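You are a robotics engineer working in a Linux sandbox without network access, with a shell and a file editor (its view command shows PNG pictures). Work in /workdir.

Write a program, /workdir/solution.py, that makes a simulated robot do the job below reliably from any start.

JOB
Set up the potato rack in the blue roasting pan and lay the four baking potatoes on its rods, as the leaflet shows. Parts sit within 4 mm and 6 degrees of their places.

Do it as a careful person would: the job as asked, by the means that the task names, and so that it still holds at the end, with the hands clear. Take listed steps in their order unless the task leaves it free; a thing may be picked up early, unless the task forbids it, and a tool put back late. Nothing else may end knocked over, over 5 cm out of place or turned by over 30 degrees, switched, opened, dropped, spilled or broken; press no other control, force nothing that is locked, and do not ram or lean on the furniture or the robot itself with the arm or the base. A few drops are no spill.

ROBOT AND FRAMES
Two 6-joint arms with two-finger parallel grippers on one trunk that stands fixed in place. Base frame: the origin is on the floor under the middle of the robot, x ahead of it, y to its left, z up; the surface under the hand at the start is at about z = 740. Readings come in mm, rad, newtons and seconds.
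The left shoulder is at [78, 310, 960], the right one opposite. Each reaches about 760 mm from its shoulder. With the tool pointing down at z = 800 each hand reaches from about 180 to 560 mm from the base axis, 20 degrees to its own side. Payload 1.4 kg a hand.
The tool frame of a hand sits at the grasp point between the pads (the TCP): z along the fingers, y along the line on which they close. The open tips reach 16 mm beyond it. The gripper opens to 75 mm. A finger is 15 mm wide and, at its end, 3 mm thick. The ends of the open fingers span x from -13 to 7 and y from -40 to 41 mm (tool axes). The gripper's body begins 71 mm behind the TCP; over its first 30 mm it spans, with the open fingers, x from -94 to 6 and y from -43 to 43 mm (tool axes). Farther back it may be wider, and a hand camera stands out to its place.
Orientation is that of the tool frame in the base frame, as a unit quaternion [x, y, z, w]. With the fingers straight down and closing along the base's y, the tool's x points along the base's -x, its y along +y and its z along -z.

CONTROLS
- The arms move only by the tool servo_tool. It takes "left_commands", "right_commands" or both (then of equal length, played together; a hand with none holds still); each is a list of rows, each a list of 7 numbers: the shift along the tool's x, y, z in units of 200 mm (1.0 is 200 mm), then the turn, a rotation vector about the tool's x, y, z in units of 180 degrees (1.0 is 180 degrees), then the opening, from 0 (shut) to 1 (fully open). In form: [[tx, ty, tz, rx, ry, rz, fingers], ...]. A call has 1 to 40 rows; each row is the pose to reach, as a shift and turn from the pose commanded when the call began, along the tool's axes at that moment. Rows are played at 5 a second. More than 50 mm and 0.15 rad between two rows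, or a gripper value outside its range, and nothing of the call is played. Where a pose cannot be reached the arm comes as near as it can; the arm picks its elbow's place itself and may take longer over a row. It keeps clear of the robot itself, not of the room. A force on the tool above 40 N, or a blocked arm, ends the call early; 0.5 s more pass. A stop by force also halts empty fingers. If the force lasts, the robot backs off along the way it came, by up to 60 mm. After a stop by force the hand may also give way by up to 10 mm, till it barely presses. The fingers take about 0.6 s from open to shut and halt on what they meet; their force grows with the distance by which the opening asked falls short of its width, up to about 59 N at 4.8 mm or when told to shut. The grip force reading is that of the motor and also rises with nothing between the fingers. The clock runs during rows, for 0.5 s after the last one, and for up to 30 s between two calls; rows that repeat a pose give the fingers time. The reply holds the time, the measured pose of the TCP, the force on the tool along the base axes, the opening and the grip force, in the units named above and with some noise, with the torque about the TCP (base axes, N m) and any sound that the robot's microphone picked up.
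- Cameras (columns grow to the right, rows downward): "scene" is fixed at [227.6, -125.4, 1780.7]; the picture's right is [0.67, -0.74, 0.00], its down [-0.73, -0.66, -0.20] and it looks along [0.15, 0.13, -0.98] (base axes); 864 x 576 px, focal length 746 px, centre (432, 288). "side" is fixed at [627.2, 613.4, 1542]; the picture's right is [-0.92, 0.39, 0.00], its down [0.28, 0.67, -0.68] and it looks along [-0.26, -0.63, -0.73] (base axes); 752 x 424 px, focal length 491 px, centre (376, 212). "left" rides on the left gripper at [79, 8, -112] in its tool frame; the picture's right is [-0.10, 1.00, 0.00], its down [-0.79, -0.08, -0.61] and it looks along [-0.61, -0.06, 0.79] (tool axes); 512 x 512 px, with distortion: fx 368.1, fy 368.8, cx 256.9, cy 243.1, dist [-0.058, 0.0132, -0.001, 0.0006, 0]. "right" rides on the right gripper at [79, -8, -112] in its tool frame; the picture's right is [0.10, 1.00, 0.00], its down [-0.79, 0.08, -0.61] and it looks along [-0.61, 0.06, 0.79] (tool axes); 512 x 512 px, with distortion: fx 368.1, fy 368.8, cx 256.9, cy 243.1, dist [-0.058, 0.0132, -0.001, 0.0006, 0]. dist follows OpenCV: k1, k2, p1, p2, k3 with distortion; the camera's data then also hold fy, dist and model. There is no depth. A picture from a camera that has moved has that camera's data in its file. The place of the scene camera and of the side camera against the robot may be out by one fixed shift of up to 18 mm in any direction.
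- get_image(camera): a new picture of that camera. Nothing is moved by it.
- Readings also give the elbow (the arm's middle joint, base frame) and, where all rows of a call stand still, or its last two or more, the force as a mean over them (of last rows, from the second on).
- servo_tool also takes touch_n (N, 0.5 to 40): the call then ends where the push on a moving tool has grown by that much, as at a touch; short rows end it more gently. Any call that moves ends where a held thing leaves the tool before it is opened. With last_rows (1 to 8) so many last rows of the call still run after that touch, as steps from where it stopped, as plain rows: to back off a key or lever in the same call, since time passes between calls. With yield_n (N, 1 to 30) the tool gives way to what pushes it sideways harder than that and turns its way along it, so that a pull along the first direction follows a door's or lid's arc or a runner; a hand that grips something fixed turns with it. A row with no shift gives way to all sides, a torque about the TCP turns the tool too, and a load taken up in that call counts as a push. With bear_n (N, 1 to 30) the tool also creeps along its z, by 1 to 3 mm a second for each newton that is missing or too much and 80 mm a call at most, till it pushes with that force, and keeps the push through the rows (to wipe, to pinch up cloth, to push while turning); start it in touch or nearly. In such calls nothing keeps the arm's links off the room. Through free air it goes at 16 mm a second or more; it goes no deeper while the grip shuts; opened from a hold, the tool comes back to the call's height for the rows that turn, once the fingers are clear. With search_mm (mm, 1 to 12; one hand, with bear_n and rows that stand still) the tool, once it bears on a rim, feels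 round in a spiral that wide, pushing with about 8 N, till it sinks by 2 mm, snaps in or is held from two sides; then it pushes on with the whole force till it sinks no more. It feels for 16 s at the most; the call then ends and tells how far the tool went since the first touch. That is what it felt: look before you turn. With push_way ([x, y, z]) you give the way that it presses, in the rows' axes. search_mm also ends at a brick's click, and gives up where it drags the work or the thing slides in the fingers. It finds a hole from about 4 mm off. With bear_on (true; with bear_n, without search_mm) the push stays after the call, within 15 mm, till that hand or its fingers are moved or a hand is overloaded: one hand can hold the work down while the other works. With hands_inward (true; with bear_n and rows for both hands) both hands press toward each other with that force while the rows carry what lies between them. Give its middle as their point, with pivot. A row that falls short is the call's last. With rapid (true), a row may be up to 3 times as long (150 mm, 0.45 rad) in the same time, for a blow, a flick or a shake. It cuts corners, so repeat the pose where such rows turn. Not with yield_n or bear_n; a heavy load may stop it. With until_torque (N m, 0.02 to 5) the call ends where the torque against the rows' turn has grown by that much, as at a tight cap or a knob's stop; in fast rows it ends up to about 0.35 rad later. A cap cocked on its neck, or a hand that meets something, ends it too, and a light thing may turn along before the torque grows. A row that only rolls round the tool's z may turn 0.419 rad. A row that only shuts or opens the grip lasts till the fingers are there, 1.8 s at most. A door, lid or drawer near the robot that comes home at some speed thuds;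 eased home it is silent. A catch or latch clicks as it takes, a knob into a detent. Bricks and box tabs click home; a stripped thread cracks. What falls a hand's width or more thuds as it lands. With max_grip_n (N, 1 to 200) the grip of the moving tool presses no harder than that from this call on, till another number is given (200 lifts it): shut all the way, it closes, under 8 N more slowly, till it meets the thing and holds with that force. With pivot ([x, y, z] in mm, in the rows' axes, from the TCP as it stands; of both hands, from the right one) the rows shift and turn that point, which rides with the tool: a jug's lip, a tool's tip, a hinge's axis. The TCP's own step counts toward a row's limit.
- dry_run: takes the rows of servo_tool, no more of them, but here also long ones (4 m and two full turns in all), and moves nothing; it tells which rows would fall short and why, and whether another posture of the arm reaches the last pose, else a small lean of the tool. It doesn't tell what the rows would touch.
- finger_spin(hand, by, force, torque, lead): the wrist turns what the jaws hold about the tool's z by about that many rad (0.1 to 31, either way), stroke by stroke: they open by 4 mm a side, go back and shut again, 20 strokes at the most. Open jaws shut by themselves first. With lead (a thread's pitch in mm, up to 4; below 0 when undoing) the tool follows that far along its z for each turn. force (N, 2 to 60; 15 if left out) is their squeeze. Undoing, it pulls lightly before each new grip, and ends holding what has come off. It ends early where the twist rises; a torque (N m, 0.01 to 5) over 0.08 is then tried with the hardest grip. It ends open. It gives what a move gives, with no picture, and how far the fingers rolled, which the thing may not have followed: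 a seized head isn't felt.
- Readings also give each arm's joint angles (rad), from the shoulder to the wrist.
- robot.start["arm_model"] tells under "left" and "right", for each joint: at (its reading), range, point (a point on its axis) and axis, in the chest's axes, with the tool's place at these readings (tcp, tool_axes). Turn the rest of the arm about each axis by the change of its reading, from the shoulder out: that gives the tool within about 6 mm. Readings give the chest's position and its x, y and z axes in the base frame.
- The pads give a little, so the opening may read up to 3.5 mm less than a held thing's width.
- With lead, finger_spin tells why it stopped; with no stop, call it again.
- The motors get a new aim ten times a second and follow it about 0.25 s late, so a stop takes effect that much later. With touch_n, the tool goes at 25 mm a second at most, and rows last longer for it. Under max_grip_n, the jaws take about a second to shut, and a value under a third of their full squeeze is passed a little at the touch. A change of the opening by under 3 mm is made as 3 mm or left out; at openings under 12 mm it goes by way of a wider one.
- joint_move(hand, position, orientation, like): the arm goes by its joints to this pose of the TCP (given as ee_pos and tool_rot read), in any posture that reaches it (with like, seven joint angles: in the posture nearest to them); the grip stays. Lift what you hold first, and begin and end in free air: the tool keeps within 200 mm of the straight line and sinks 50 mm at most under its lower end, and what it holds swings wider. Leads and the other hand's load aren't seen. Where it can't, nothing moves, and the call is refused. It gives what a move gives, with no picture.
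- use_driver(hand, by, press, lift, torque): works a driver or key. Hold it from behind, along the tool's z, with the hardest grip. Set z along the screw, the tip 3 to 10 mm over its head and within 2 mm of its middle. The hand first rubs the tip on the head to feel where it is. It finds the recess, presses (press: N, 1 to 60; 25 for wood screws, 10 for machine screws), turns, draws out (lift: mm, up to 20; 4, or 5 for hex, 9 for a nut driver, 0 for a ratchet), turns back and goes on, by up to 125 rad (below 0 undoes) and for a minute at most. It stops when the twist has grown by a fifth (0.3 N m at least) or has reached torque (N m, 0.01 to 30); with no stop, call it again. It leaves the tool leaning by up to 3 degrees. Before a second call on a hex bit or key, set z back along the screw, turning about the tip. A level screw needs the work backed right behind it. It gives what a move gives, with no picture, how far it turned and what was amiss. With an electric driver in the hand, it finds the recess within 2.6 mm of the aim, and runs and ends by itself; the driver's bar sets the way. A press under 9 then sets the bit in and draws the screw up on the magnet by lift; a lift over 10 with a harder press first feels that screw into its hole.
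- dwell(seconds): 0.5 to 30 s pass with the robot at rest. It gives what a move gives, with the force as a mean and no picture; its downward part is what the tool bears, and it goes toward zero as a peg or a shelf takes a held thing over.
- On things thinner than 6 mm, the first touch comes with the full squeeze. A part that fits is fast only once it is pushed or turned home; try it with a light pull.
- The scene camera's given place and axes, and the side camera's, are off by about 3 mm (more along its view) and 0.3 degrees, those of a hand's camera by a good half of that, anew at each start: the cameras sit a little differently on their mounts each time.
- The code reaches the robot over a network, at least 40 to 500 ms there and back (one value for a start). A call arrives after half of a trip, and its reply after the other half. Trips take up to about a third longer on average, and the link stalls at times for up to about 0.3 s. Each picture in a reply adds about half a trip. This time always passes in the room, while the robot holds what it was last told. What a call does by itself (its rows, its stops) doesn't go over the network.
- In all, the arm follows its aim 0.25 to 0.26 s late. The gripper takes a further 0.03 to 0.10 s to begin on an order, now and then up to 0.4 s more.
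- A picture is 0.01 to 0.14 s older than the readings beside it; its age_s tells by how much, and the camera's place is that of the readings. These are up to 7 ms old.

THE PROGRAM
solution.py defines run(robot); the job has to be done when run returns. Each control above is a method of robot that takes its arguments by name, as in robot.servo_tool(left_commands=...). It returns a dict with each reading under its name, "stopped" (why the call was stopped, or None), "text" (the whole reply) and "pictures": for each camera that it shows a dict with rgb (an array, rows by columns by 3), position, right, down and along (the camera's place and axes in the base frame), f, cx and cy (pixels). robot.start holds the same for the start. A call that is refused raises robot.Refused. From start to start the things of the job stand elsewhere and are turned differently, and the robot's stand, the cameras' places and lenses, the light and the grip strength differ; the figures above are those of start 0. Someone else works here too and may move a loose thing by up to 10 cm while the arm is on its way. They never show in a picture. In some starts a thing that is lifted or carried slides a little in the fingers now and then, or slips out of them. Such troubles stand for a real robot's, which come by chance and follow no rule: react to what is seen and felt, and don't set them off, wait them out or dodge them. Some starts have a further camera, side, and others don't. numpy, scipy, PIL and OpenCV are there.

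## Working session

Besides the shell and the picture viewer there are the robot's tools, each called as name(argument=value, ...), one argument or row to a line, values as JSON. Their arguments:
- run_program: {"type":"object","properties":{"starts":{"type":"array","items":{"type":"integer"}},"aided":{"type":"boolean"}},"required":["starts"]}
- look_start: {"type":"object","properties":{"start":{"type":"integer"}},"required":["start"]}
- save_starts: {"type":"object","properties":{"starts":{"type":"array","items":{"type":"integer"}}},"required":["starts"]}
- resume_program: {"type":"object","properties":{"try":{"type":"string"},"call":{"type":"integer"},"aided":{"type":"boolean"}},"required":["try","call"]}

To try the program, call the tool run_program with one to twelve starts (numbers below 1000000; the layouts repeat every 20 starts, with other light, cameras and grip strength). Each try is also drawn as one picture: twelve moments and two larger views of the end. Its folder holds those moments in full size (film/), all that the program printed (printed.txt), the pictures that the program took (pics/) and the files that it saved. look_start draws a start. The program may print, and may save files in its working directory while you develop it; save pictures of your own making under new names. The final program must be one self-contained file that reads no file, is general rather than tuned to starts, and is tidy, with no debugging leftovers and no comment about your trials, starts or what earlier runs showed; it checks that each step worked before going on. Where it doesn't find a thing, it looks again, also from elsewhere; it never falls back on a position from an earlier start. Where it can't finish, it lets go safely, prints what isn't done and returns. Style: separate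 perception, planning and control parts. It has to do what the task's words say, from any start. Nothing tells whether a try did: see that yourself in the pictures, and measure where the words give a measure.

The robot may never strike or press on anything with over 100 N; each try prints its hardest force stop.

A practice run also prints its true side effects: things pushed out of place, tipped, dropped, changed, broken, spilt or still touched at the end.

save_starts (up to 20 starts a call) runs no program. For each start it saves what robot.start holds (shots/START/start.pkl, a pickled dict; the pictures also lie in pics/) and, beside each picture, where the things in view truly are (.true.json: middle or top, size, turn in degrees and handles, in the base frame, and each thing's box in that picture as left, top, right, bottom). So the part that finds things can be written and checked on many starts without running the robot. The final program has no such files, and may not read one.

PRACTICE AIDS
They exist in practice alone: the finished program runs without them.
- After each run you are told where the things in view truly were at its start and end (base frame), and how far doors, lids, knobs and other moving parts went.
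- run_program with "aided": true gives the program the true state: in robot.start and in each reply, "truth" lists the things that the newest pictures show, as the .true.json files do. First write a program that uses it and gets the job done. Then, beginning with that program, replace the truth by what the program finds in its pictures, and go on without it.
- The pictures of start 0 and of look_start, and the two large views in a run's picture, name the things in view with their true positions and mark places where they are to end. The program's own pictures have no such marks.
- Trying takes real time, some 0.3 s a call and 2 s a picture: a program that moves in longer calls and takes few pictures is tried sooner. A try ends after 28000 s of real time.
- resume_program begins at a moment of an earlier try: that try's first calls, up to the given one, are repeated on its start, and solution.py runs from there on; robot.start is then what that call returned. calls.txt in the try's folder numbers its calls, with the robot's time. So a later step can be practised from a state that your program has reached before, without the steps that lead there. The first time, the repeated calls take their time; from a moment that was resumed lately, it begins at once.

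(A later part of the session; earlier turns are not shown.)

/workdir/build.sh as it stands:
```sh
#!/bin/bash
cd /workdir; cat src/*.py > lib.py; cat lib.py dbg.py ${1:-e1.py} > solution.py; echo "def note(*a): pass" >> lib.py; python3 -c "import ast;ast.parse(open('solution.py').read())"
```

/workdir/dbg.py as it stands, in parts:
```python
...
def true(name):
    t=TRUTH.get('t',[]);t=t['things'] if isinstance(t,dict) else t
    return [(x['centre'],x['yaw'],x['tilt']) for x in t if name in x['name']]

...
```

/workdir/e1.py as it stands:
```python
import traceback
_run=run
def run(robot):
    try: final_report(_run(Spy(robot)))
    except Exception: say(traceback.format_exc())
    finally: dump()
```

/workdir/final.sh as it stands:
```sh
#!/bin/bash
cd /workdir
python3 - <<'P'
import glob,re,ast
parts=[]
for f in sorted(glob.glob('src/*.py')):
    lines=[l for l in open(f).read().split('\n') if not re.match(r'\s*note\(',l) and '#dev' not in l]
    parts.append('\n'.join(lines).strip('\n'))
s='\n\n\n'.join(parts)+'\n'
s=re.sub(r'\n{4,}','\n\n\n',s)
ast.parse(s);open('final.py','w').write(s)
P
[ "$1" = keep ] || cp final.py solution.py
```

run_program(
  starts=[70,71,72,73,74,75,76,77,78,79],
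  aided=false,
)

```text
start 70: the program ran to its end; ended at 794 s after 435 calls; force stops 0; side effects: none; picture: runs/037_start70/film.png
truly, at the start (base frame, mm): roasting pan middle [585.0, -100.0, 754.0], turned -90.0 degrees; notched plate middle [394.0, -168.0, 772.0], turned -102.0 degrees; notched plate middle [441.0, -179.0, 772.0], turned -102.0 degrees; rack rod middle [510.0, -318.0, 762.0], turned 10.0 degrees; rack rod middle [515.0, -351.0, 762.0], turned 10.0 degrees; rack rod middle [521.0, -383.0, 762.0], turned 10.0 degrees; rack rod middle [527.0, -416.0, 762.0], turned 10.0 degrees; baking potato middle [484.0, 90.0, 760.0], turned -6.0 degrees; baking potato middle [486.0, 188.0, 760.0], turned 175.0 degrees; baking potato middle [611.0, 100.0, 760.0], turned -178.0 degrees; baking potato middle [610.0, 178.0, 760.0], turned 7.0 degrees; spacer sleeve middle [430.0, -580.0, 761.0], turned -90.0 degrees; spacer sleeve middle [430.0, -650.0, 761.0], turned -90.0 degrees; ricing disc middle [530.0, -550.0, 761.0], turned -90.0 degrees; disc rest middle [530.0, -550.0, 750.0], turned -90.0 degrees; press plunger middle [530.0, -650.0, 797.0], turned -90.0 degrees
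truly, at the end (base frame, mm): roasting pan middle [585.0, -100.0, 754.0], turned -90.0 degrees; notched plate middle [584.0, 10.0, 770.0], turned 0.0 degrees; notched plate middle [584.0, -210.0, 770.0], turned -180.0 degrees; rack rod middle [563.0, -101.0, 788.0], turned 90.0 degrees; rack rod middle [529.0, -99.0, 788.0], turned 90.0 degrees; rack rod middle [640.0, -100.0, 788.0], turned 90.0 degrees; rack rod middle [604.0, -99.0, 788.0], turned 90.0 degrees; baking potato middle [623.0, -49.0, 808.0], turned 92.0 degrees; baking potato middle [547.0, -154.0, 808.0], turned 91.0 degrees; baking potato middle [623.0, -153.0, 808.0], turned 92.0 degrees; baking potato middle [546.0, -49.0, 808.0], turned -88.0 degrees; spacer sleeve middle [430.0, -580.0, 761.0], turned -90.0 degrees; spacer sleeve middle [430.0, -650.0, 761.0], turned -90.0 degrees; rod rest middle [518.0, -368.0, 751.0], turned -80.0 degrees; ricing disc middle [530.0, -550.0, 761.0], turned -90.0 degrees; disc rest middle [530.0, -550.0, 750.0], turned -90.0 degrees
The job is done.

start 71: the program ran to its end; ended at 632 s after 404 calls; force stops 0; side effects: none; picture: runs/037_start71/film.png
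truly, at the start (base frame, mm): roasting pan middle [570.0, -53.0, 754.0], turned -85.0 degrees; notched plate middle [393.0, 1.0, 772.0], turned -92.0 degrees; notched plate middle [441.0, -1.0, 772.0], turned -92.0 degrees; rack rod middle [477.0, -235.0, 762.0], turned -3.0 degrees; rack rod middle [476.0, -268.0, 762.0], turned -3.0 degrees; rack rod middle [474.0, -301.0, 762.0], turned -3.0 degrees; rack rod middle [473.0, -334.0, 762.0], turned -3.0 degrees; baking potato middle [484.0, 140.0, 760.0], turned -6.0 degrees; baking potato middle [486.0, 238.0, 760.0], turned 175.0 degrees; baking potato middle [611.0, 150.0, 760.0], turned -178.0 degrees; baking potato middle [610.0, 228.0, 760.0], turned 7.0 degrees; rod rest middle [475.0, -285.0, 751.0], turned -93.0 degrees; plate holder middle [417.0, 0.0, 749.0], turned -92.0 degrees; spacer sleeve middle [430.0, -530.0, 761.0], turned -90.0 degrees; ricing disc middle [530.0, -500.0, 761.0], turned -90.0 degrees; disc rest middle [530.0, -500.0, 750.0], turned -90.0 degrees
truly, at the end (base frame, mm): roasting pan middle [570.0, -53.0, 754.0], turned -85.0 degrees; notched plate middle [559.0, 57.0, 770.0], turned 5.0 degrees; notched plate middle [579.0, -162.0, 770.0], turned -175.0 degrees; rack rod middle [549.0, -54.0, 788.0], turned 95.0 degrees; rack rod middle [514.0, -58.0, 788.0], turned 95.0 degrees; rack rod middle [624.0, -47.0, 788.0], turned 95.0 degrees; rack rod middle [589.0, -49.0, 788.0], turned 95.0 degrees; baking potato middle [603.0, 3.0, 808.0], turned 96.0 degrees; baking potato middle [537.0, -108.0, 808.0], turned 96.0 degrees; baking potato middle [612.0, -101.0, 808.0], turned 97.0 degrees; baking potato middle [527.0, -4.0, 808.0], turned -82.0 degrees; spacer sleeve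 middle [430.0, -530.0, 761.0], turned -90.0 degrees; spacer sleeve middle [430.0, -600.0, 761.0], turned -90.0 degrees; ricing disc middle [530.0, -500.0, 761.0], turned -90.0 degrees; rod rest middle [475.0, -285.0, 751.0], turned -93.0 degrees; disc rest middle [530.0, -500.0, 750.0], turned -90.0 degrees
The job is done.

start 72: the program ran to its end; ended at 569 s after 378 calls; force stops 0; side effects: none; picture: runs/037_start72/film.png
truly, at the start (base frame, mm): roasting pan middle [576.0, -63.0, 754.0], turned -90.0 degrees; notched plate middle [397.0, -96.0, 772.0], turned -97.0 degrees; notched plate middle [444.0, -102.0, 772.0], turned -97.0 degrees; rack rod middle [540.0, -285.0, 762.0], turned -18.0 degrees; rack rod middle [529.0, -317.0, 762.0], turned -18.0 degrees; rack rod middle [519.0, -348.0, 762.0], turned -18.0 degrees; rack rod middle [509.0, -379.0, 762.0], turned -18.0 degrees; baking potato middle [484.0, 140.0, 760.0], turned -6.0 degrees; baking potato middle [486.0, 238.0, 760.0], turned 175.0 degrees; baking potato middle [611.0, 150.0, 760.0], turned -178.0 degrees; baking potato middle [610.0, 228.0, 760.0], turned 7.0 degrees; spacer sleeve middle [430.0, -530.0, 761.0], turned -90.0 degrees; spacer sleeve middle [430.0, -600.0, 761.0], turned -90.0 degrees; press plunger middle [530.0, -600.0, 797.0], turned -90.0 degrees; ricing disc middle [530.0, -500.0, 761.0], turned -90.0 degrees; bridge bar middle [401.0, -770.0, 746.0], turned -90.0 degrees
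truly, at the end (base frame, mm): roasting pan middle [576.0, -63.0, 754.0], turned -90.0 degrees; notched plate middle [574.0, 47.0, 770.0], turned 0.0 degrees; notched plate middle [576.0, -173.0, 770.0], turned -180.0 degrees; rack rod middle [554.0, -63.0, 788.0], turned 90.0 degrees; rack rod middle [519.0, -64.0, 788.0], turned 90.0 degrees; rack rod middle [631.0, -62.0, 788.0], turned 90.0 degrees; rack rod middle [595.0, -62.0, 788.0], turned 90.0 degrees; baking potato middle [613.0, -10.0, 808.0], turned 90.0 degrees; baking potato middle [614.0, -115.0, 808.0], turned 93.0 degrees; baking potato middle [538.0, -117.0, 808.0], turned 91.0 degrees; baking potato middle [536.0, -10.0, 808.0], turned -88.0 degrees; spacer sleeve middle [430.0, -530.0, 761.0], turned -90.0 degrees; spacer sleeve middle [430.0, -600.0, 761.0], turned -90.0 degrees; ricing disc middle [530.0, -500.0, 761.0], turned -90.0 degrees; disc rest middle [530.0, -500.0, 750.0], turned -90.0 degrees; rod rest middle [524.0, -333.0, 751.0], turned -108.0 degrees
The job is done.

start 73: the program ran to its end; ended at 639 s after 317 calls; force stops 0; side effects: none; picture: runs/037_start73/film.png
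truly, at the start (base frame, mm): roasting pan middle [528.0, -70.0, 754.0], turned -90.0 degrees; notched plate middle [336.0, -31.0, 772.0], turned -102.0 degrees; notched plate middle [383.0, -42.0, 772.0], turned -102.0 degrees; rack rod middle [472.0, -279.0, 762.0], turned -23.0 degrees; rack rod middle [460.0, -310.0, 762.0], turned -23.0 degrees; rack rod middle [447.0, -340.0, 762.0], turned -23.0 degrees; rack rod middle [434.0, -371.0, 762.0], turned -23.0 degrees; baking potato middle [434.0, 140.0, 760.0], turned -6.0 degrees; baking potato middle [436.0, 238.0, 760.0], turned 175.0 degrees; baking potato middle [561.0, 150.0, 760.0], turned -178.0 degrees; baking potato middle [560.0, 228.0, 760.0], turned 7.0 degrees; plate holder middle [360.0, -37.0, 749.0], turned -102.0 degrees; rod rest middle [453.0, -326.0, 751.0], turned -113.0 degrees; ricing disc middle [480.0, -500.0, 761.0], turned -90.0 degrees; spacer sleeve middle [380.0, -530.0, 761.0], turned -90.0 degrees; disc rest middle [480.0, -500.0, 750.0], turned -90.0 degrees
truly, at the end (base frame, mm): roasting pan middle [528.0, -70.0, 754.0], turned -90.0 degrees; notched plate middle [528.0, 40.0, 770.0], turned 0.0 degrees; notched plate middle [527.0, -180.0, 770.0], turned 180.0 degrees; rack rod middle [506.0, -70.0, 788.0], turned 90.0 degrees; rack rod middle [472.0, -69.0, 788.0], turned 90.0 degrees; rack rod middle [583.0, -69.0, 788.0], turned 90.0 degrees; rack rod middle [548.0, -70.0, 788.0], turned 90.0 degrees; baking potato middle [567.0, -18.0, 808.0], turned 91.0 degrees; baking potato middle [490.0, -122.0, 808.0], turned 92.0 degrees; baking potato middle [567.0, -123.0, 808.0], turned 92.0 degrees; baking potato middle [490.0, -19.0, 809.0], turned -88.0 degrees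; spacer sleeve middle [380.0, -530.0, 761.0], turned -90.0 degrees; spacer sleeve middle [380.0, -600.0, 761.0], turned -90.0 degrees; ricing disc middle [480.0, -500.0, 761.0], turned -90.0 degrees; disc rest middle [480.0, -500.0, 750.0], turned -90.0 degrees; rod rest middle [453.0, -326.0, 751.0], turned -113.0 degrees
Trouble with the potatoes: the rack isn't where it was
The job is done.

start 74: the program ran to its end; ended at 1372 s after 777 calls; force stops 0; side effects: none; picture: runs/037_start74/film.png
truly, at the start (base frame, mm): roasting pan middle [585.0, -50.0, 754.0], turned -90.0 degrees; notched plate middle [400.0, -26.0, 772.0], turned -77.0 degrees; notched plate middle [447.0, -15.0, 772.0], turned -77.0 degrees; rack rod middle [502.0, -282.0, 762.0], turned 18.0 degrees; rack rod middle [512.0, -313.0, 762.0], turned 18.0 degrees; rack rod middle [523.0, -344.0, 762.0], turned 18.0 degrees; rack rod middle [533.0, -376.0, 762.0], turned 18.0 degrees; baking potato middle [484.0, 140.0, 760.0], turned -6.0 degrees; baking potato middle [486.0, 238.0, 760.0], turned 175.0 degrees; baking potato middle [611.0, 150.0, 760.0], turned -178.0 degrees; baking potato middle [610.0, 228.0, 760.0], turned 7.0 degrees; plate holder middle [424.0, -21.0, 749.0], turned -77.0 degrees; rod rest middle [518.0, -329.0, 751.0], turned -72.0 degrees
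truly, at the end (base frame, mm): roasting pan middle [585.0, -50.0, 754.0], turned -90.0 degrees; notched plate middle [584.0, 60.0, 770.0], turned 0.0 degrees; notched plate middle [584.0, -160.0, 770.0], turned 180.0 degrees; rack rod middle [564.0, -50.0, 788.0], turned 90.0 degrees; rack rod middle [528.0, -50.0, 788.0], turned 90.0 degrees; rack rod middle [640.0, -51.0, 788.0], turned 90.0 degrees; rack rod middle [604.0, -50.0, 788.0], turned 90.0 degrees; baking potato middle [624.0, -2.0, 807.0], turned 86.0 degrees; baking potato middle [624.0, -104.0, 808.0], turned 92.0 degrees; baking potato middle [546.0, -101.0, 808.0], turned 92.0 degrees; baking potato middle [546.0, 2.0, 808.0], turned -88.0 degrees; spacer sleeve middle [430.0, -530.0, 761.0], turned -90.0 degrees; spacer sleeve middle [430.0, -600.0, 761.0], turned -90.0 degrees; ricing disc middle [530.0, -500.0, 761.0], turned -90.0 degrees; disc rest middle [530.0, -500.0, 750.0], turned -90.0 degrees; rod rest middle [518.0, -329.0, 751.0], turned -72.0 degrees
Trouble with the left plate: the move ended early: stopped in row 6 (left hand): the held thing left the tool; the commanded pose is now the measured one
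Trouble with the potatoes: the right arm can't reach there
Trouble with the potatoes: the move ended early: out of reach
Trouble with the potatoes: the move ended early: out of reach
Trouble with the potatoes: the move ended early: stopped in row 18 (right hand): the arm was blocked; the commanded pose is now the measured one
Trouble with the potatoes: 0 not on the rods, 1 lying askew
Trouble with the potatoes: 0 not on the rods, 1 lying askew
Trouble with the potatoes: 0 not on the rods, 1 lying askew
Trouble with the potatoes: 0 not on the rods, 1 lying askew
Trouble with the potatoes: 0 not on the rods, 1 lying askew
Trouble with the potatoes: 0 not on the rods, 1 lying askew
Trouble with the potatoes: 0 not on the rods, 1 lying askew
Trouble with the potatoes: 0 not on the rods, 1 lying askew
Not done: the potatoes.

start 75: the program ran to its end; ended at 560 s after 375 calls; force stops 0; side effects: none; picture: runs/037_start75/film.png
truly, at the start (base frame, mm): roasting pan middle [526.0, -19.0, 754.0], turned -89.0 degrees; notched plate middle [336.0, -50.0, 772.0], turned -102.0 degrees; notched plate middle [383.0, -60.0, 772.0], turned -102.0 degrees; rack rod middle [475.0, -200.0, 762.0], turned 2.0 degrees; rack rod middle [476.0, -233.0, 762.0], turned 2.0 degrees; rack rod middle [477.0, -266.0, 762.0], turned 2.0 degrees; rack rod middle [478.0, -299.0, 762.0], turned 2.0 degrees; baking potato middle [434.0, 190.0, 760.0], turned -6.0 degrees; baking potato middle [436.0, 288.0, 760.0], turned 175.0 degrees; baking potato middle [561.0, 200.0, 760.0], turned -178.0 degrees; baking potato middle [560.0, 278.0, 760.0], turned 7.0 degrees; spacer sleeve middle [380.0, -480.0, 761.0], turned -90.0 degrees; spacer sleeve middle [380.0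, -550.0, 761.0], turned -90.0 degrees; ricing disc middle [480.0, -450.0, 761.0], turned -90.0 degrees; disc rest middle [480.0, -450.0, 750.0], turned -90.0 degrees; press plunger middle [480.0, -550.0, 797.0], turned -90.0 degrees
truly, at the end (base frame, mm): roasting pan middle [526.0, -19.0, 754.0], turned -89.0 degrees; notched plate middle [522.0, 91.0, 770.0], turned 1.0 degrees; notched plate middle [527.0, -129.0, 770.0], turned -179.0 degrees; rack rod middle [503.0, -20.0, 788.0], turned 91.0 degrees; rack rod middle [469.0, -20.0, 788.0], turned 91.0 degrees; rack rod middle [580.0, -17.0, 788.0], turned 91.0 degrees; rack rod middle [546.0, -18.0, 788.0], turned 91.0 degrees; baking potato middle [487.0, -71.0, 809.0], turned -88.0 degrees; baking potato middle [565.0, -72.0, 809.0], turned 93.0 degrees; baking potato middle [562.0, 34.0, 809.0], turned 93.0 degrees; baking potato middle [485.0, 33.0, 809.0], turned -87.0 degrees; spacer sleeve middle [380.0, -480.0, 761.0], turned -90.0 degrees; spacer sleeve middle [380.0, -550.0, 761.0], turned -90.0 degrees; ricing disc middle [480.0, -450.0, 761.0], turned -90.0 degrees; disc rest middle [480.0, -450.0, 750.0], turned -90.0 degrees; press plunger middle [480.0, -550.0, 797.0], turned -90.0 degrees
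The job is done.

start 76: the program ran to its end; ended at 563 s after 338 calls; force stops 0; side effects: none; picture: runs/037_start76/film.png
truly, at the start (base frame, mm): roasting pan middle [518.0, -1.0, 754.0], turned -89.0 degrees; notched plate middle [333.0, -48.0, 772.0], turned -91.0 degrees; notched plate middle [381.0, -49.0, 772.0], turned -91.0 degrees; rack rod middle [485.0, -233.0, 762.0], turned 1.0 degrees; rack rod middle [485.0, -266.0, 762.0], turned 1.0 degrees; rack rod middle [486.0, -299.0, 762.0], turned 1.0 degrees; rack rod middle [487.0, -332.0, 762.0], turned 1.0 degrees; baking potato middle [434.0, 190.0, 760.0], turned -6.0 degrees; baking potato middle [436.0, 288.0, 760.0], turned 175.0 degrees; baking potato middle [561.0, 200.0, 760.0], turned -178.0 degrees; baking potato middle [560.0, 278.0, 760.0], turned 7.0 degrees; plate holder middle [357.0, -48.0, 749.0], turned -91.0 degrees; rod rest middle [486.0, -283.0, 751.0], turned -89.0 degrees; spacer sleeve middle [380.0, -480.0, 761.0], turned -90.0 degrees; ricing disc middle [480.0, -450.0, 761.0], turned -90.0 degrees; disc rest middle [480.0, -450.0, 750.0], turned -90.0 degrees
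truly, at the end (base frame, mm): roasting pan middle [518.0, -1.0, 754.0], turned -89.0 degrees; notched plate middle [515.0, 109.0, 770.0], turned 1.0 degrees; notched plate middle [519.0, -111.0, 770.0], turned -179.0 degrees; rack rod middle [496.0, -1.0, 788.0], turned 91.0 degrees; rack rod middle [461.0, -1.0, 788.0], turned 91.0 degrees; rack rod middle [573.0, 0.0, 788.0], turned 91.0 degrees; rack rod middle [539.0, -1.0, 788.0], turned 91.0 degrees; baking potato middle [479.0, -53.0, 808.0], turned -87.0 degrees; baking potato middle [556.0, 51.0, 808.0], turned 93.0 degrees; baking potato middle [558.0, -54.0, 808.0], turned 93.0 degrees; baking potato middle [478.0, 51.0, 808.0], turned -87.0 degrees; spacer sleeve middle [380.0, -480.0, 761.0], turned -90.0 degrees; spacer sleeve middle [380.0, -550.0, 761.0], turned -90.0 degrees; ricing disc middle [480.0, -450.0, 761.0], turned -90.0 degrees; disc rest middle [480.0, -450.0, 750.0], turned -90.0 degrees; press plunger middle [480.0, -550.0, 797.0], turned -90.0 degrees
The job is done.

start 77: the program ran to its end; ended at 658 s after 396 calls; force stops 0; side effects: none; picture: runs/037_start77/film.png
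truly, at the start (base frame, mm): roasting pan middle [523.0, -54.0, 754.0], turned -94.0 degrees; notched plate middle [327.0, -115.0, 772.0], turned -94.0 degrees; notched plate middle [375.0, -118.0, 772.0], turned -94.0 degrees; rack rod middle [445.0, -268.0, 762.0], turned -17.0 degrees; rack rod middle [436.0, -299.0, 762.0], turned -17.0 degrees; rack rod middle [426.0, -331.0, 762.0], turned -17.0 degrees; rack rod middle [416.0, -362.0, 762.0], turned -17.0 degrees; baking potato middle [434.0, 140.0, 760.0], turned -6.0 degrees; baking potato middle [436.0, 238.0, 760.0], turned 175.0 degrees; baking potato middle [561.0, 150.0, 760.0], turned -178.0 degrees; baking potato middle [560.0, 228.0, 760.0], turned 7.0 degrees; plate holder middle [351.0, -116.0, 749.0], turned -94.0 degrees; rod rest middle [431.0, -316.0, 751.0], turned -107.0 degrees; spacer sleeve middle [380.0, -530.0, 761.0], turned -90.0 degrees; ricing disc middle [480.0, -500.0, 761.0], turned -90.0 degrees; disc rest middle [480.0, -500.0, 750.0], turned -90.0 degrees
truly, at the end (base frame, mm): roasting pan middle [523.0, -54.0, 754.0], turned -94.0 degrees; notched plate middle [529.0, 56.0, 770.0], turned -4.0 degrees; notched plate middle [514.0, -164.0, 770.0], turned 176.0 degrees; rack rod middle [501.0, -53.0, 788.0], turned 86.0 degrees; rack rod middle [467.0, -49.0, 788.0], turned 86.0 degrees; rack rod middle [577.0, -58.0, 788.0], turned 86.0 degrees; rack rod middle [542.0, -55.0, 788.0], turned 86.0 degrees; baking potato middle [565.0, -5.0, 808.0], turned 87.0 degrees; baking potato middle [482.0, -105.0, 808.0], turned 88.0 degrees; baking potato middle [557.0, -111.0, 808.0], turned 88.0 degrees; baking potato middle [487.0, 2.0, 808.0], turned -92.0 degrees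; spacer sleeve middle [380.0, -530.0, 761.0], turned -90.0 degrees; spacer sleeve middle [380.0, -600.0, 761.0], turned -90.0 degrees; ricing disc middle [480.0, -500.0, 761.0], turned -90.0 degrees; rod rest middle [431.0, -316.0, 751.0], turned -107.0 degrees; disc rest middle [480.0, -500.0, 750.0], turned -90.0 degrees
Trouble with the left plate: the plate has slid in the fingers
The job is done.

start 78: the program ran to its end; ended at 1855 s after 1303 calls; force stops 0; side effects: none; picture: runs/037_start78/film.png
truly, at the start (base frame, mm): roasting pan middle [584.0, -7.0, 754.0], turned -90.0 degrees; notched plate middle [382.0, -47.0, 772.0], turned -95.0 degrees; notched plate middle [429.0, -50.0, 772.0], turned -95.0 degrees; rack rod middle [476.0, -184.0, 762.0], turned 2.0 degrees; rack rod middle [476.0, -217.0, 762.0], turned 2.0 degrees; rack rod middle [477.0, -250.0, 762.0], turned 2.0 degrees; rack rod middle [478.0, -283.0, 762.0], turned 2.0 degrees; baking potato middle [484.0, 190.0, 760.0], turned -6.0 degrees; baking potato middle [486.0, 288.0, 760.0], turned 175.0 degrees; baking potato middle [611.0, 200.0, 760.0], turned -178.0 degrees; baking potato middle [610.0, 278.0, 760.0], turned 7.0 degrees; spacer sleeve middle [430.0, -480.0, 761.0], turned -90.0 degrees; spacer sleeve middle [430.0, -550.0, 761.0], turned -90.0 degrees; ricing disc middle [530.0, -450.0, 761.0], turned -90.0 degrees; disc rest middle [530.0, -450.0, 750.0], turned -90.0 degrees; press plunger middle [530.0, -550.0, 797.0], turned -90.0 degrees
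truly, at the end (base frame, mm): roasting pan middle [584.0, -7.0, 754.0], turned -90.0 degrees; notched plate middle [584.0, 102.0, 770.0], turned 0.0 degrees; notched plate middle [585.0, -117.0, 770.0], turned -180.0 degrees; rack rod middle [564.0, -8.0, 788.0], turned 90.0 degrees; rack rod middle [529.0, -8.0, 788.0], turned 90.0 degrees; rack rod middle [640.0, -6.0, 788.0], turned 90.0 degrees; rack rod middle [605.0, -6.0, 788.0], turned 90.0 degrees; baking potato middle [547.0, -60.0, 808.0], turned -88.0 degrees; baking potato middle [625.0, 43.0, 807.0], turned 87.0 degrees; baking potato middle [624.0, -61.0, 808.0], turned 91.0 degrees; baking potato middle [547.0, 43.0, 808.0], turned -88.0 degrees; spacer sleeve middle [430.0, -480.0, 761.0], turned -90.0 degrees; spacer sleeve middle [430.0, -550.0, 761.0], turned -90.0 degrees; ricing disc middle [530.0, -450.0, 761.0], turned -90.0 degrees; disc rest middle [530.0, -450.0, 750.0], turned -90.0 degrees; press plunger middle [530.0, -550.0, 797.0], turned -90.0 degrees
Trouble with the potatoes: the left arm can't reach there
Trouble with the potatoes: the potato doesn't come down between the rods
Trouble with the potatoes: the potato doesn't come down between the rods
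Trouble with the potatoes: 0 not on the rods, 1 lying askew
Trouble with the potatoes: 0 not on the rods, 1 lying askew
Trouble with the potatoes: 0 not on the rods, 1 lying askew
Trouble with the potatoes: 0 not on the rods, 1 lying askew
Trouble with the potatoes: 0 not on the rods, 1 lying askew
Trouble with the potatoes: 0 not on the rods, 1 lying askew
Trouble with the potatoes: 0 not on the rods, 1 lying askew
Trouble with the potatoes: 0 not on the rods, 1 lying askew
Trouble with the potatoes: 0 not on the rods, 1 lying askew
Not done: the potatoes.

start 79: the program ran to its end; ended at 946 s after 604 calls; force stops 0; side effects: none; picture: runs/037_start79/film.png
truly, at the start (base frame, mm): roasting pan middle [585.0, 0.0, 754.0], turned -90.0 degrees; notched plate middle [399.0, 26.0, 772.0], turned -85.0 degrees; notched plate middle [447.0, 30.0, 772.0], turned -85.0 degrees; rack rod middle [519.0, -199.0, 762.0], turned 1.0 degrees; rack rod middle [520.0, -232.0, 762.0], turned 1.0 degrees; rack rod middle [520.0, -265.0, 762.0], turned 1.0 degrees; rack rod middle [521.0, -298.0, 762.0], turned 1.0 degrees; baking potato middle [484.0, 190.0, 760.0], turned -6.0 degrees; baking potato middle [486.0, 288.0, 760.0], turned 175.0 degrees; baking potato middle [611.0, 200.0, 760.0], turned -178.0 degrees; baking potato middle [610.0, 278.0, 760.0], turned 7.0 degrees; spacer sleeve middle [430.0, -480.0, 761.0], turned -90.0 degrees; spacer sleeve middle [430.0, -550.0, 761.0], turned -90.0 degrees; ricing disc middle [530.0, -450.0, 761.0], turned -90.0 degrees; disc rest middle [530.0, -450.0, 750.0], turned -90.0 degrees; press plunger middle [530.0, -550.0, 797.0], turned -90.0 degrees
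truly, at the end (base frame, mm): roasting pan middle [585.0, 0.0, 754.0], turned -90.0 degrees; notched plate middle [584.0, 109.0, 770.0], turned 0.0 degrees; notched plate middle [584.0, -110.0, 770.0], turned 180.0 degrees; rack rod middle [564.0, -2.0, 788.0], turned 90.0 degrees; rack rod middle [528.0, 1.0, 788.0], turned 90.0 degrees; rack rod middle [640.0, 0.0, 788.0], turned 90.0 degrees; rack rod middle [604.0, 0.0, 788.0], turned 90.0 degrees; baking potato middle [621.0, -50.0, 808.0], turned -90.0 degrees; baking potato middle [547.0, -52.0, 808.0], turned 92.0 degrees; baking potato middle [623.0, 50.0, 808.0], turned 92.0 degrees; baking potato middle [546.0, 53.0, 808.0], turned -88.0 degrees; spacer sleeve middle [430.0, -480.0, 761.0], turned -90.0 degrees; spacer sleeve middle [430.0, -550.0, 761.0], turned -90.0 degrees; ricing disc middle [530.0, -450.0, 761.0], turned -90.0 degrees; disc rest middle [530.0, -450.0, 750.0], turned -90.0 degrees; press plunger middle [530.0, -550.0, 797.0], turned -90.0 degrees
Trouble with the right plate: the plate has slid in the fingers
Trouble with the potatoes: the potato doesn't come down between the rods
Trouble with the potatoes: the potato doesn't come down between the rods
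The job is done.
```

View /workdir/runs/037_start74/film.png

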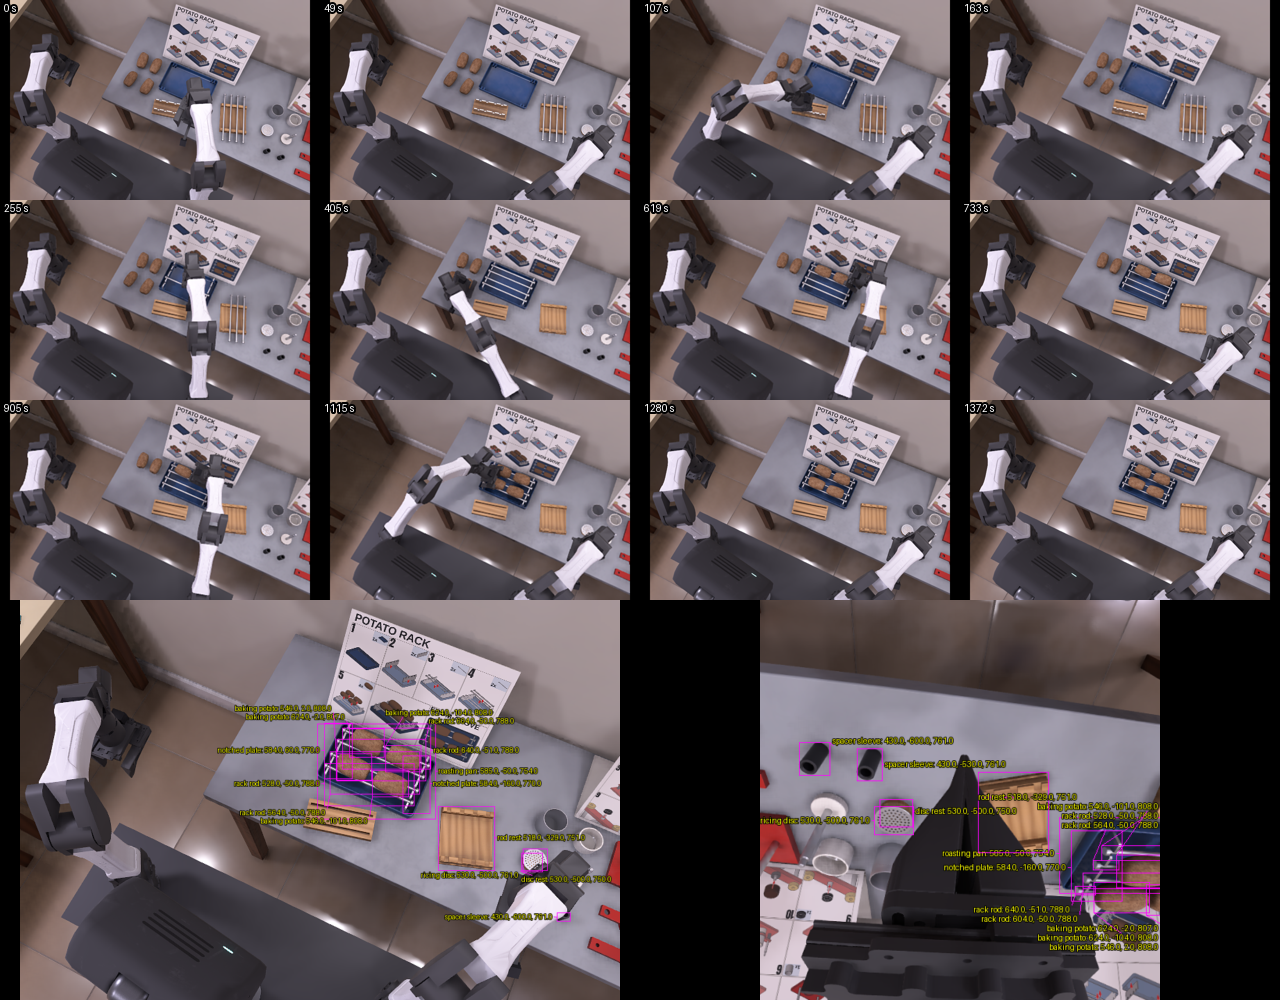

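```bash
cd /workdir; cp -r src src_037; head -5 runs/037_start74/calls.txt | cut -c1-250; ls runs/037_start74/pics | wc -l; ls runs/037_start74/pics | tail -4
```

```text
1 1.5 s servo_tool
2 3.3 s servo_tool
3 6.6 s servo_tool
4 6.9 s get_image
5 13.7 s servo_tool
426
828_right.json
828_right.png
831_right.json
831_right.png
```

```bash
cd /workdir && ./build.sh e1.py && python3 - <<'E'
import json,glob
for s in range(20):
    for f in glob.glob('shots/%d/pics/*scene.true.json'%s)[:1]:
        t=json.load(open(f));t=t['things'] if isinstance(t,dict) else t
        print(s,[(x['centre'][:2],x['yaw']) for x in t if 'pan' in x['name']],end='; ')
E
```

```text
0 [([535.0, -57.0], -91.0)]; 1 [([585.0, 0.0], -90.0)]; 2 [([567.0, -14.0], -91.0)]; 3 [([535.0, 0.0], -90.0)]; 4 [([564.0, -57.0], -93.0)]; 5 [([585.0, -50.0], -90.0)]; 6 [([523.0, -8.0], -88.0)]; 7 [([574.0, -107.0], -94.0)]; 8 [([575.0, 46.0], -90.0)]; 9 [([585.0, 50.0], -90.0)]; 10 [([585.0, -100.0], -90.0)]; 11 [([570.0, -53.0], -85.0)]; 12 [([576.0, -63.0], -90.0)]; 13 [([528.0, -70.0], -90.0)]; 14 [([585.0, -50.0], -90.0)]; 15 [([526.0, -19.0], -89.0)]; 16 [([518.0, -1.0], -89.0)]; 17 [([523.0, -54.0], -94.0)]; 18 [([584.0, -7.0], -90.0)]; 19 [([585.0, 0.0], -90.0)]; 
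```

run_program(
  starts=[74,78,79],
  aided=true,
)

```text
start 74: the program ran to its end; ended at 607 s after 337 calls; force stops 0; side effects: none; picture: runs/038_start74/film.png
truly, at the start (base frame, mm): roasting pan middle [585.0, -50.0, 754.0], turned -90.0 degrees; notched plate middle [400.0, -26.0, 772.0], turned -77.0 degrees; notched plate middle [447.0, -15.0, 772.0], turned -77.0 degrees; rack rod middle [502.0, -282.0, 762.0], turned 18.0 degrees; rack rod middle [512.0, -313.0, 762.0], turned 18.0 degrees; rack rod middle [523.0, -344.0, 762.0], turned 18.0 degrees; rack rod middle [533.0, -376.0, 762.0], turned 18.0 degrees; baking potato middle [484.0, 140.0, 760.0], turned -6.0 degrees; baking potato middle [486.0, 238.0, 760.0], turned 175.0 degrees; baking potato middle [611.0, 150.0, 760.0], turned -178.0 degrees; baking potato middle [610.0, 228.0, 760.0], turned 7.0 degrees; plate holder middle [424.0, -21.0, 749.0], turned -77.0 degrees; rod rest middle [518.0, -329.0, 751.0], turned -72.0 degrees
truly, at the end (base frame, mm): roasting pan middle [585.0, -50.0, 754.0], turned -90.0 degrees; notched plate middle [584.0, 59.0, 770.0], turned 0.0 degrees; notched plate middle [584.0, -160.0, 770.0], turned -180.0 degrees; rack rod middle [563.0, -51.0, 788.0], turned 90.0 degrees; rack rod middle [528.0, -49.0, 788.0], turned 90.0 degrees; rack rod middle [640.0, -49.0, 788.0], turned 90.0 degrees; rack rod middle [605.0, -51.0, 788.0], turned 90.0 degrees; baking potato middle [623.0, 2.0, 808.0], turned 91.0 degrees; baking potato middle [623.0, -103.0, 808.0], turned 91.0 degrees; baking potato middle [546.0, -104.0, 808.0], turned 91.0 degrees; baking potato middle [545.0, 2.0, 808.0], turned -88.0 degrees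; spacer sleeve middle [430.0, -530.0, 761.0], turned -90.0 degrees; spacer sleeve middle [430.0, -600.0, 761.0], turned -90.0 degrees; ricing disc middle [530.0, -500.0, 761.0], turned -90.0 degrees; disc rest middle [530.0, -500.0, 750.0], turned -90.0 degrees; rod rest middle [518.0, -329.0, 751.0], turned -72.0 degrees
The job is done.
FINAL 0,-1,0/1/3 0,0,0/1/2 -1,-2,0/1/3 -2,0,0/2/1

start 78: the program ran to its end; ended at 1169 s after 693 calls; force stops 0; side effects: none; picture: runs/038_start78/film.png
truly, at the start (base frame, mm): roasting pan middle [584.0, -7.0, 754.0], turned -90.0 degrees; notched plate middle [382.0, -47.0, 772.0], turned -95.0 degrees; notched plate middle [429.0, -50.0, 772.0], turned -95.0 degrees; rack rod middle [476.0, -184.0, 762.0], turned 2.0 degrees; rack rod middle [476.0, -217.0, 762.0], turned 2.0 degrees; rack rod middle [477.0, -250.0, 762.0], turned 2.0 degrees; rack rod middle [478.0, -283.0, 762.0], turned 2.0 degrees; baking potato middle [484.0, 190.0, 760.0], turned -6.0 degrees; baking potato middle [486.0, 288.0, 760.0], turned 175.0 degrees; baking potato middle [611.0, 200.0, 760.0], turned -178.0 degrees; baking potato middle [610.0, 278.0, 760.0], turned 7.0 degrees; spacer sleeve middle [430.0, -480.0, 761.0], turned -90.0 degrees; spacer sleeve middle [430.0, -550.0, 761.0], turned -90.0 degrees; ricing disc middle [530.0, -450.0, 761.0], turned -90.0 degrees; disc rest middle [530.0, -450.0, 750.0], turned -90.0 degrees; press plunger middle [530.0, -550.0, 797.0], turned -90.0 degrees
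truly, at the end (base frame, mm): roasting pan middle [584.0, -7.0, 754.0], turned -90.0 degrees; notched plate middle [583.0, 103.0, 770.0], turned 0.0 degrees; notched plate middle [584.0, -117.0, 770.0], turned -180.0 degrees; rack rod middle [563.0, -8.0, 788.0], turned 90.0 degrees; rack rod middle [528.0, -7.0, 788.0], turned 90.0 degrees; rack rod middle [639.0, -6.0, 788.0], turned 90.0 degrees; rack rod middle [604.0, -8.0, 788.0], turned 90.0 degrees; baking potato middle [546.0, -58.0, 808.0], turned -88.0 degrees; baking potato middle [623.0, 42.0, 808.0], turned 93.0 degrees; baking potato middle [623.0, -59.0, 808.0], turned 92.0 degrees; baking potato middle [545.0, 46.0, 808.0], turned -88.0 degrees; spacer sleeve middle [430.0, -480.0, 761.0], turned -90.0 degrees; spacer sleeve middle [430.0, -550.0, 761.0], turned -90.0 degrees; ricing disc middle [530.0, -450.0, 761.0], turned -90.0 degrees; disc rest middle [530.0, -450.0, 750.0], turned -90.0 degrees; press plunger middle [530.0, -550.0, 797.0], turned -90.0 degrees
Trouble with the left plate: the plate has slid in the fingers
Trouble with the potatoes: 0 not on the rods, 1 lying askew
Trouble with the potatoes: 0 not on the rods, 1 lying askew
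Trouble with the potatoes: 0 not on the rods, 1 lying askew
Trouble with the potatoes: 0 not on the rods, 1 lying askew
Trouble with the potatoes: 0 not on the rods, 1 lying askew
Trouble with the potatoes: 0 not on the rods, 1 lying askew
Trouble with the potatoes: 0 not on the rods, 1 lying askew
Trouble with the potatoes: 0 not on the rods, 1 lying askew
Trouble with the potatoes: 0 not on the rods, 1 lying askew
Trouble with the potatoes: 0 not on the rods, 1 lying askew
Trouble with the potatoes: 0 not on the rods, 1 lying askew
Trouble with the potatoes: 0 not on the rods, 1 lying askew
Not done: the potatoes.
FINAL 1,0,0/2/2 1,-3,0/3/2 0,1,0/2/4 -1,1,0/2/3

start 79: the program ran to its end; ended at 1415 s after 886 calls; force stops 0; side effects: none; picture: runs/038_start79/film.png
truly, at the start (base frame, mm): roasting pan middle [585.0, 0.0, 754.0], turned -90.0 degrees; notched plate middle [399.0, 26.0, 772.0], turned -85.0 degrees; notched plate middle [447.0, 30.0, 772.0], turned -85.0 degrees; rack rod middle [519.0, -199.0, 762.0], turned 1.0 degrees; rack rod middle [520.0, -232.0, 762.0], turned 1.0 degrees; rack rod middle [520.0, -265.0, 762.0], turned 1.0 degrees; rack rod middle [521.0, -298.0, 762.0], turned 1.0 degrees; baking potato middle [484.0, 190.0, 760.0], turned -6.0 degrees; baking potato middle [486.0, 288.0, 760.0], turned 175.0 degrees; baking potato middle [611.0, 200.0, 760.0], turned -178.0 degrees; baking potato middle [610.0, 278.0, 760.0], turned 7.0 degrees; spacer sleeve middle [430.0, -480.0, 761.0], turned -90.0 degrees; spacer sleeve middle [430.0, -550.0, 761.0], turned -90.0 degrees; ricing disc middle [530.0, -450.0, 761.0], turned -90.0 degrees; disc rest middle [530.0, -450.0, 750.0], turned -90.0 degrees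; press plunger middle [530.0, -550.0, 797.0], turned -90.0 degrees
truly, at the end (base frame, mm): roasting pan middle [569.0, -36.0, 754.0], turned -90.0 degrees; notched plate middle [570.0, 74.0, 770.0], turned 0.0 degrees; notched plate middle [568.0, -146.0, 770.0], turned 180.0 degrees; rack rod middle [549.0, -37.0, 788.0], turned 89.0 degrees; rack rod middle [515.0, -34.0, 788.0], turned 90.0 degrees; rack rod middle [625.0, -35.0, 788.0], turned 90.0 degrees; rack rod middle [589.0, -36.0, 788.0], turned 90.0 degrees; baking potato middle [605.0, -86.0, 808.0], turned -89.0 degrees; baking potato middle [532.0, -86.0, 809.0], turned 92.0 degrees; baking potato middle [608.0, 16.0, 808.0], turned 92.0 degrees; baking potato middle [532.0, 16.0, 809.0], turned -88.0 degrees; spacer sleeve middle [430.0, -480.0, 761.0], turned -90.0 degrees; spacer sleeve middle [430.0, -550.0, 761.0], turned -90.0 degrees; ricing disc middle [530.0, -450.0, 761.0], turned -90.0 degrees; disc rest middle [530.0, -450.0, 750.0], turned -90.0 degrees; press plunger middle [530.0, -550.0, 797.0], turned -90.0 degrees
Trouble with finding the things: the pan was moved meanwhile
Trouble with the right plate: the plate has slid in the fingers
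Trouble with the potatoes: the potato doesn't come down between the rods
Trouble with the potatoes: the potato doesn't come down between the rods
Trouble with the potatoes: the potato doesn't come down between the rods
Trouble with the potatoes: the left arm can't reach there
Trouble with the potatoes: the potato isn't where it was
Trouble with the potatoes: the potato isn't where it was
The job is done.
FINAL -2,2,0/1/3 1,0,0/2/1 1,2,1/2/2 1,0,1/2/3
```

```bash
cd /workdir && grep -v "^   fit" runs/038_start78/log.txt | awk '/^MOVE /{p=1} p' | grep -E "^(MOVE|aligned|sunk|settled|laid|TROUBLE)" | head -90 | cut -c1-150
```

```text
MOVE left 2 (38, 52) pitch 38 roll 0 cost 1.5
aligned 5 44 [ 0.63  0.66 -1.49 -1.4   0.49  0.09]
sunk [-0.87 -1.19  0.89  1.23 -0.42 -0.1 ]
aligned 1 48 [ 0.09  0.58 -2.79 -0.24  0.54  0.52]
sunk [-0.24 -0.91  1.32  0.1  -0.51 -0.52]
settled [-1.7  -2.09 -0.28 -3.76  0.77  0.19] ('TRUE', [2.0, -1.0, 0.0], 2, 4)
laid 73 (38, 52) [-4.51 -0.09  1.05] [ 3.95 -0.67 -0.45] False ('TRUE', [2.0, -1.0, 0.0], 2, 4)
MOVE left 2 (38, 52) pitch 50 roll 0 cost 2.9
aligned 5 19 [-0.3   0.36  1.44 -2.3  -0.14  0.71]
sunk [-0.22 -1.2  -0.24  2.15  0.28 -0.77]
aligned 5 30 [ 0.63 -0.14 -2.15 -0.79 -0.3   0.11]
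sunk [-0.82 -0.66  1.32  0.52  0.36 -0.19]
settled [-1.54 -0.73 -0.35 -2.06  2.15  0.19] ('TRUE', [1.0, -3.0, 0.0], 4, 2)
laid 92 (38, 52) [-2.79  0.32  2.34] [ 3.07 -2.33 -0.45] True ('TRUE', [1.0, -3.0, 0.0], 4, 2)
MOVE left 3 (-38, 52) pitch 32 roll 0 cost 0.2
aligned 2 60 [ 1.03  0.35 -1.46 -0.18 -0.01 -0.05]
sunk [-0.75  0.35  0.31  0.23 -0.01  0.05]
settled [-2.04 -0.55 -0.22  0.39  0.07  1.01] ('TRUE', [0.0, -2.0, 0.0], 2, 2)
laid 102 (-38, 52) [-0.24 -0.45  1.32] [ 1.29 -1.16 -0.44] True ('TRUE', [0.0, -2.0, 0.0], 2, 2)
MOVE right 3 (38, -52) pitch 38 roll 0 cost 1.7
aligned 1 51 [ 0.62 -0.33 -0.87 -0.58  0.51 -0.96]
sunk [-0.74  0.93 -0.9   0.75 -0.46  0.98]
aligned 1 53 [-0.38  0.24  0.45 -0.28  0.23  0.26]
sunk [ 0.55 -0.91  1.07  0.05 -0.3  -0.27]
settled [ 0.17 -0.49 -1.19  0.18  2.22  0.08] ('TRUE', [1.0, 1.0, 0.0], 2, 0)
laid 113 (38, 52) [-2.41 -0.36  2.74] [ 3.4  -2.48 -0.87] True ('TRUE', [1.0, -3.0, 0.0], 4, 2)
laid 113 (38, -52) [-0.61  1.03  1.09] [ 3.01  0.62 -1.4 ] True ('TRUE', [1.0, 1.0, 0.0], 2, 0)
MOVE left 0 (-38, 52) pitch 44 roll 0 cost 0.9
aligned 1 52 [-0.41 -0.66 -0.05  0.39  0.21 -0.26]
sunk [ 0.16  0.02  0.44 -0.45 -0.19  0.25]
settled [ 0.53 -0.31 -0.06  2.16  3.34  0.99] ('TRUE', [-1.0, -1.0, 0.0], 2, 3)
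laid 122 (-38, 52) [3.52 4.18 2.25] [ 0.94  0.61 -0.43] True ('TRUE', [-1.0, -1.0, 0.0], 2, 3)
MOVE right 0 (-38, -52) pitch 32 roll 0 cost 0.2
aligned 2 64 [ 0.09 -0.56 -0.92  0.54 -1.06  0.21]
sunk [-0.28  1.09  0.38 -0.39  1.11 -0.2 ]
aligned 0 64 [-1.32 -0.65  1.67 -0.14 -0.53 -0.43]
sunk [0.89 1.77 1.07 0.45 0.63 0.44]
aligned 2 64 [-0.3   0.21  2.27 -0.05 -0.31 -0.15]
sunk [-0.02  0.45  2.77  0.29  0.4   0.16]
settled [-0.48 -0.55  0.48  2.43  4.3   0.76] ('TRUE', [0.0, 1.0, 0.0], 2, 4)
laid 136 (-38, -52) [2.96 4.39 1.18] [ 1.05  0.91 -0.4 ] True ('TRUE', [0.0, 1.0, 0.0], 2, 4)
MOVE left 1 (-38, 52) pitch 44 roll 0 cost 1.4
aligned 3 42 [-0.44 -0.29  2.91  0.76 -0.83  0.05]
sunk [ 0.44  0.33  0.1  -0.72  0.83 -0.08]
settled [ 1.41  0.25 -0.77  2.17  4.55  0.82] ('TRUE', [-1.0, -1.0, 0.0], 3, 3)
laid 147 (-38, -52) [3.26 4.33 0.97] [ 1.    0.83 -1.11] True ('TRUE', [0.0, 1.0, 0.0], 2, 4)
laid 147 (-38, 52) [2.12 5.25 3.02] [ 0.79 -1.08 -0.99] True ('TRUE', [-1.0, -1.0, 0.0], 3, 3)
laid 148 (-38, -52) [3.43 4.44 1.01] [ 1.21  0.7  -1.33] True ('TRUE', [0.0, 1.0, 0.0], 2, 4)
laid 148 (-38, 52) [2.02 5.48 3.54] [ 1.25 -0.85 -1.27] True ('TRUE', [-1.0, -1.0, 0.0], 3, 3)
laid 149 (38, 52) [-3.24 -1.43  3.75] [ 4.4   1.51 -0.31] False ('TRUE', [1.0, -3.0, 0.0], 3, 2)
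laid 149 (38, -52) [-1.   -0.56  0.54] [ 1.87  1.05 -0.41] True ('TRUE', [1.0, 0.0, 0.0], 2, 2)
TROUBLE the potatoes 0 not on the rods, 1 lying askew 150
laid 150 (-38, 52) [2.06 5.97 3.82] [ 1.23 -0.84 -1.38] False ('TRUE', [-1.0, -1.0, 0.0], 3, 3)
laid 150 (-38, -52) [3.46 4.45 1.03] [ 1.39  0.7  -1.46] True ('TRUE', [0.0, 1.0, 0.0], 2, 4)
laid 151 (38, -52) [-0.79 -0.76  0.91] [0.99 1.23 0.25] True ('TRUE', [1.0, 0.0, 0.0], 2, 2)
laid 151 (38, 52) [-3.31 -1.66  4.26] [ 3.79  1.57 -0.2 ] False ('TRUE', [1.0, -3.0, 0.0], 3, 2)
MOVE left 0 (-38, 52) pitch 32 roll 0 cost 0.2
aligned 1 61 [ 0.53 -0.21 -1.14  0.24 -0.63  0.94]
sunk [-0.93 -0.71 -0.69 -0.46  0.74 -0.95]
settled [-0.3  -0.48 -0.81  1.36  4.54  0.32] ('TRUE', [-1.0, 1.0, 0.0], 2, 3)
laid 160 (-38, 52) [2.3  5.73 2.4 ] [ 1.02  1.85 -1.03] True ('TRUE', [-1.0, 1.0, 0.0], 2, 3)
laid 160 (-38, -52) [2.95 4.37 0.93] [ 1.45  0.69 -1.63] True ('TRUE', [0.0, 1.0, 0.0], 2, 4)
laid 161 (-38, 52) [2.52 6.27 2.64] [ 1.41  2.13 -1.34] True ('TRUE', [-1.0, 1.0, 0.0], 2, 3)
laid 161 (-38, -52) [3.25 4.38 0.87] [ 1.43  0.64 -1.65] True ('TRUE', [0.0, 1.0, 0.0], 2, 4)
laid 162 (38, -52) [-0.78 -0.84  0.83] [0.62 1.24 0.72] True ('TRUE', [1.0, 0.0, 0.0], 2, 2)
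laid 162 (38, 52) [-3.18 -1.6   3.98] [ 3.89  1.51 -0.08] False ('TRUE', [1.0, -3.0, 0.0], 3, 2)
TROUBLE the potatoes 0 not on the rods, 1 lying askew 163
laid 163 (-38, 52) [2.35 6.28 2.71] [ 1.42  2.11 -1.38] True ('TRUE', [-1.0, 1.0, 0.0], 2, 3)
laid 163 (-38, -52) [3.16 4.38 0.84] [ 1.54  0.66 -1.69] True ('TRUE', [0.0, 1.0, 0.0], 2, 4)
laid 164 (38, -52) [-0.98 -1.01  0.9 ] [0.41 1.23 0.93] True ('TRUE', [1.0, 0.0, 0.0], 2, 2)
laid 164 (38, 52) [-3.4  -1.72  4.14] [3.77 1.38 0.04] False ('TRUE', [1.0, -3.0, 0.0], 3, 2)
TROUBLE the potatoes 0 not on the rods, 1 lying askew 165
laid 165 (-38, 52) [2.35 6.19 2.67] [ 1.41  2.04 -1.28] True ('TRUE', [-1.0, 1.0, 0.0], 2, 3)
laid 165 (-38, -52) [3.03 4.38 0.87] [ 1.58  0.68 -1.7 ] True ('TRUE', [0.0, 1.0, 0.0], 2, 4)
laid 166 (38, -52) [-0.68 -0.94  1.  ] [0.13 1.22 1.11] True ('TRUE', [1.0, 0.0, 0.0], 2, 2)
laid 166 (38, 52) [-3.39 -1.7   4.03] [3.77 1.16 0.07] False ('TRUE', [1.0, -3.0, 0.0], 3, 2)
TROUBLE the potatoes 0 not on the rods, 1 lying askew 167
laid 167 (-38, 52) [2.23 5.98 2.77] [ 1.59  2.24 -1.52] True ('TRUE', [-1.0, 1.0, 0.0], 2, 3)
laid 167 (-38, -52) [2.95 4.28 0.86] [ 1.45  0.68 -1.66] True ('TRUE', [0.0, 1.0, 0.0], 2, 4)
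laid 168 (38, -52) [-0.91 -0.9   0.78] [0.34 1.15 1.08] True ('TRUE', [1.0, 0.0, 0.0], 2, 2)
laid 168 (38, 52) [-3.41 -1.66  3.93] [4.03 1.18 0.08] False ('TRUE', [1.0, -3.0, 0.0], 3, 2)
TROUBLE the potatoes 0 not on the rods, 1 lying askew 169
laid 169 (-38, 52) [2.62 6.23 2.87] [ 1.83  2.38 -1.46] True ('TRUE', [-1.0, 1.0, 0.0], 2, 3)
laid 169 (-38, -52) [3.05 4.31 0.99] [ 1.34  0.57 -1.51] True ('TRUE', [0.0, 1.0, 0.0], 2, 4)
laid 170 (38, -52) [-0.78 -0.95  0.74] [-0.02  1.17  1.2 ] True ('TRUE', [1.0, 0.0, 0.0], 2, 2)
laid 170 (38, 52) [-3.51 -1.73  3.73] [3.83 1.2  0.11] False ('TRUE', [1.0, -3.0, 0.0], 3, 2)
TROUBLE the potatoes 0 not on the rods, 1 lying askew 171
laid 171 (-38, 52) [2.29 6.21 2.87] [ 1.67  2.26 -1.51] True ('TRUE', [-1.0, 1.0, 0.0], 2, 3)
laid 171 (-38, -52) [3.32 4.33 0.77] [ 1.54  0.65 -1.63] True ('TRUE', [0.0, 1.0, 0.0], 2, 4)
laid 172 (38, -52) [-0.86 -1.01  0.75] [-0.05  1.22  1.28] True ('TRUE', [1.0, 0.0, 0.0], 2, 2)
```

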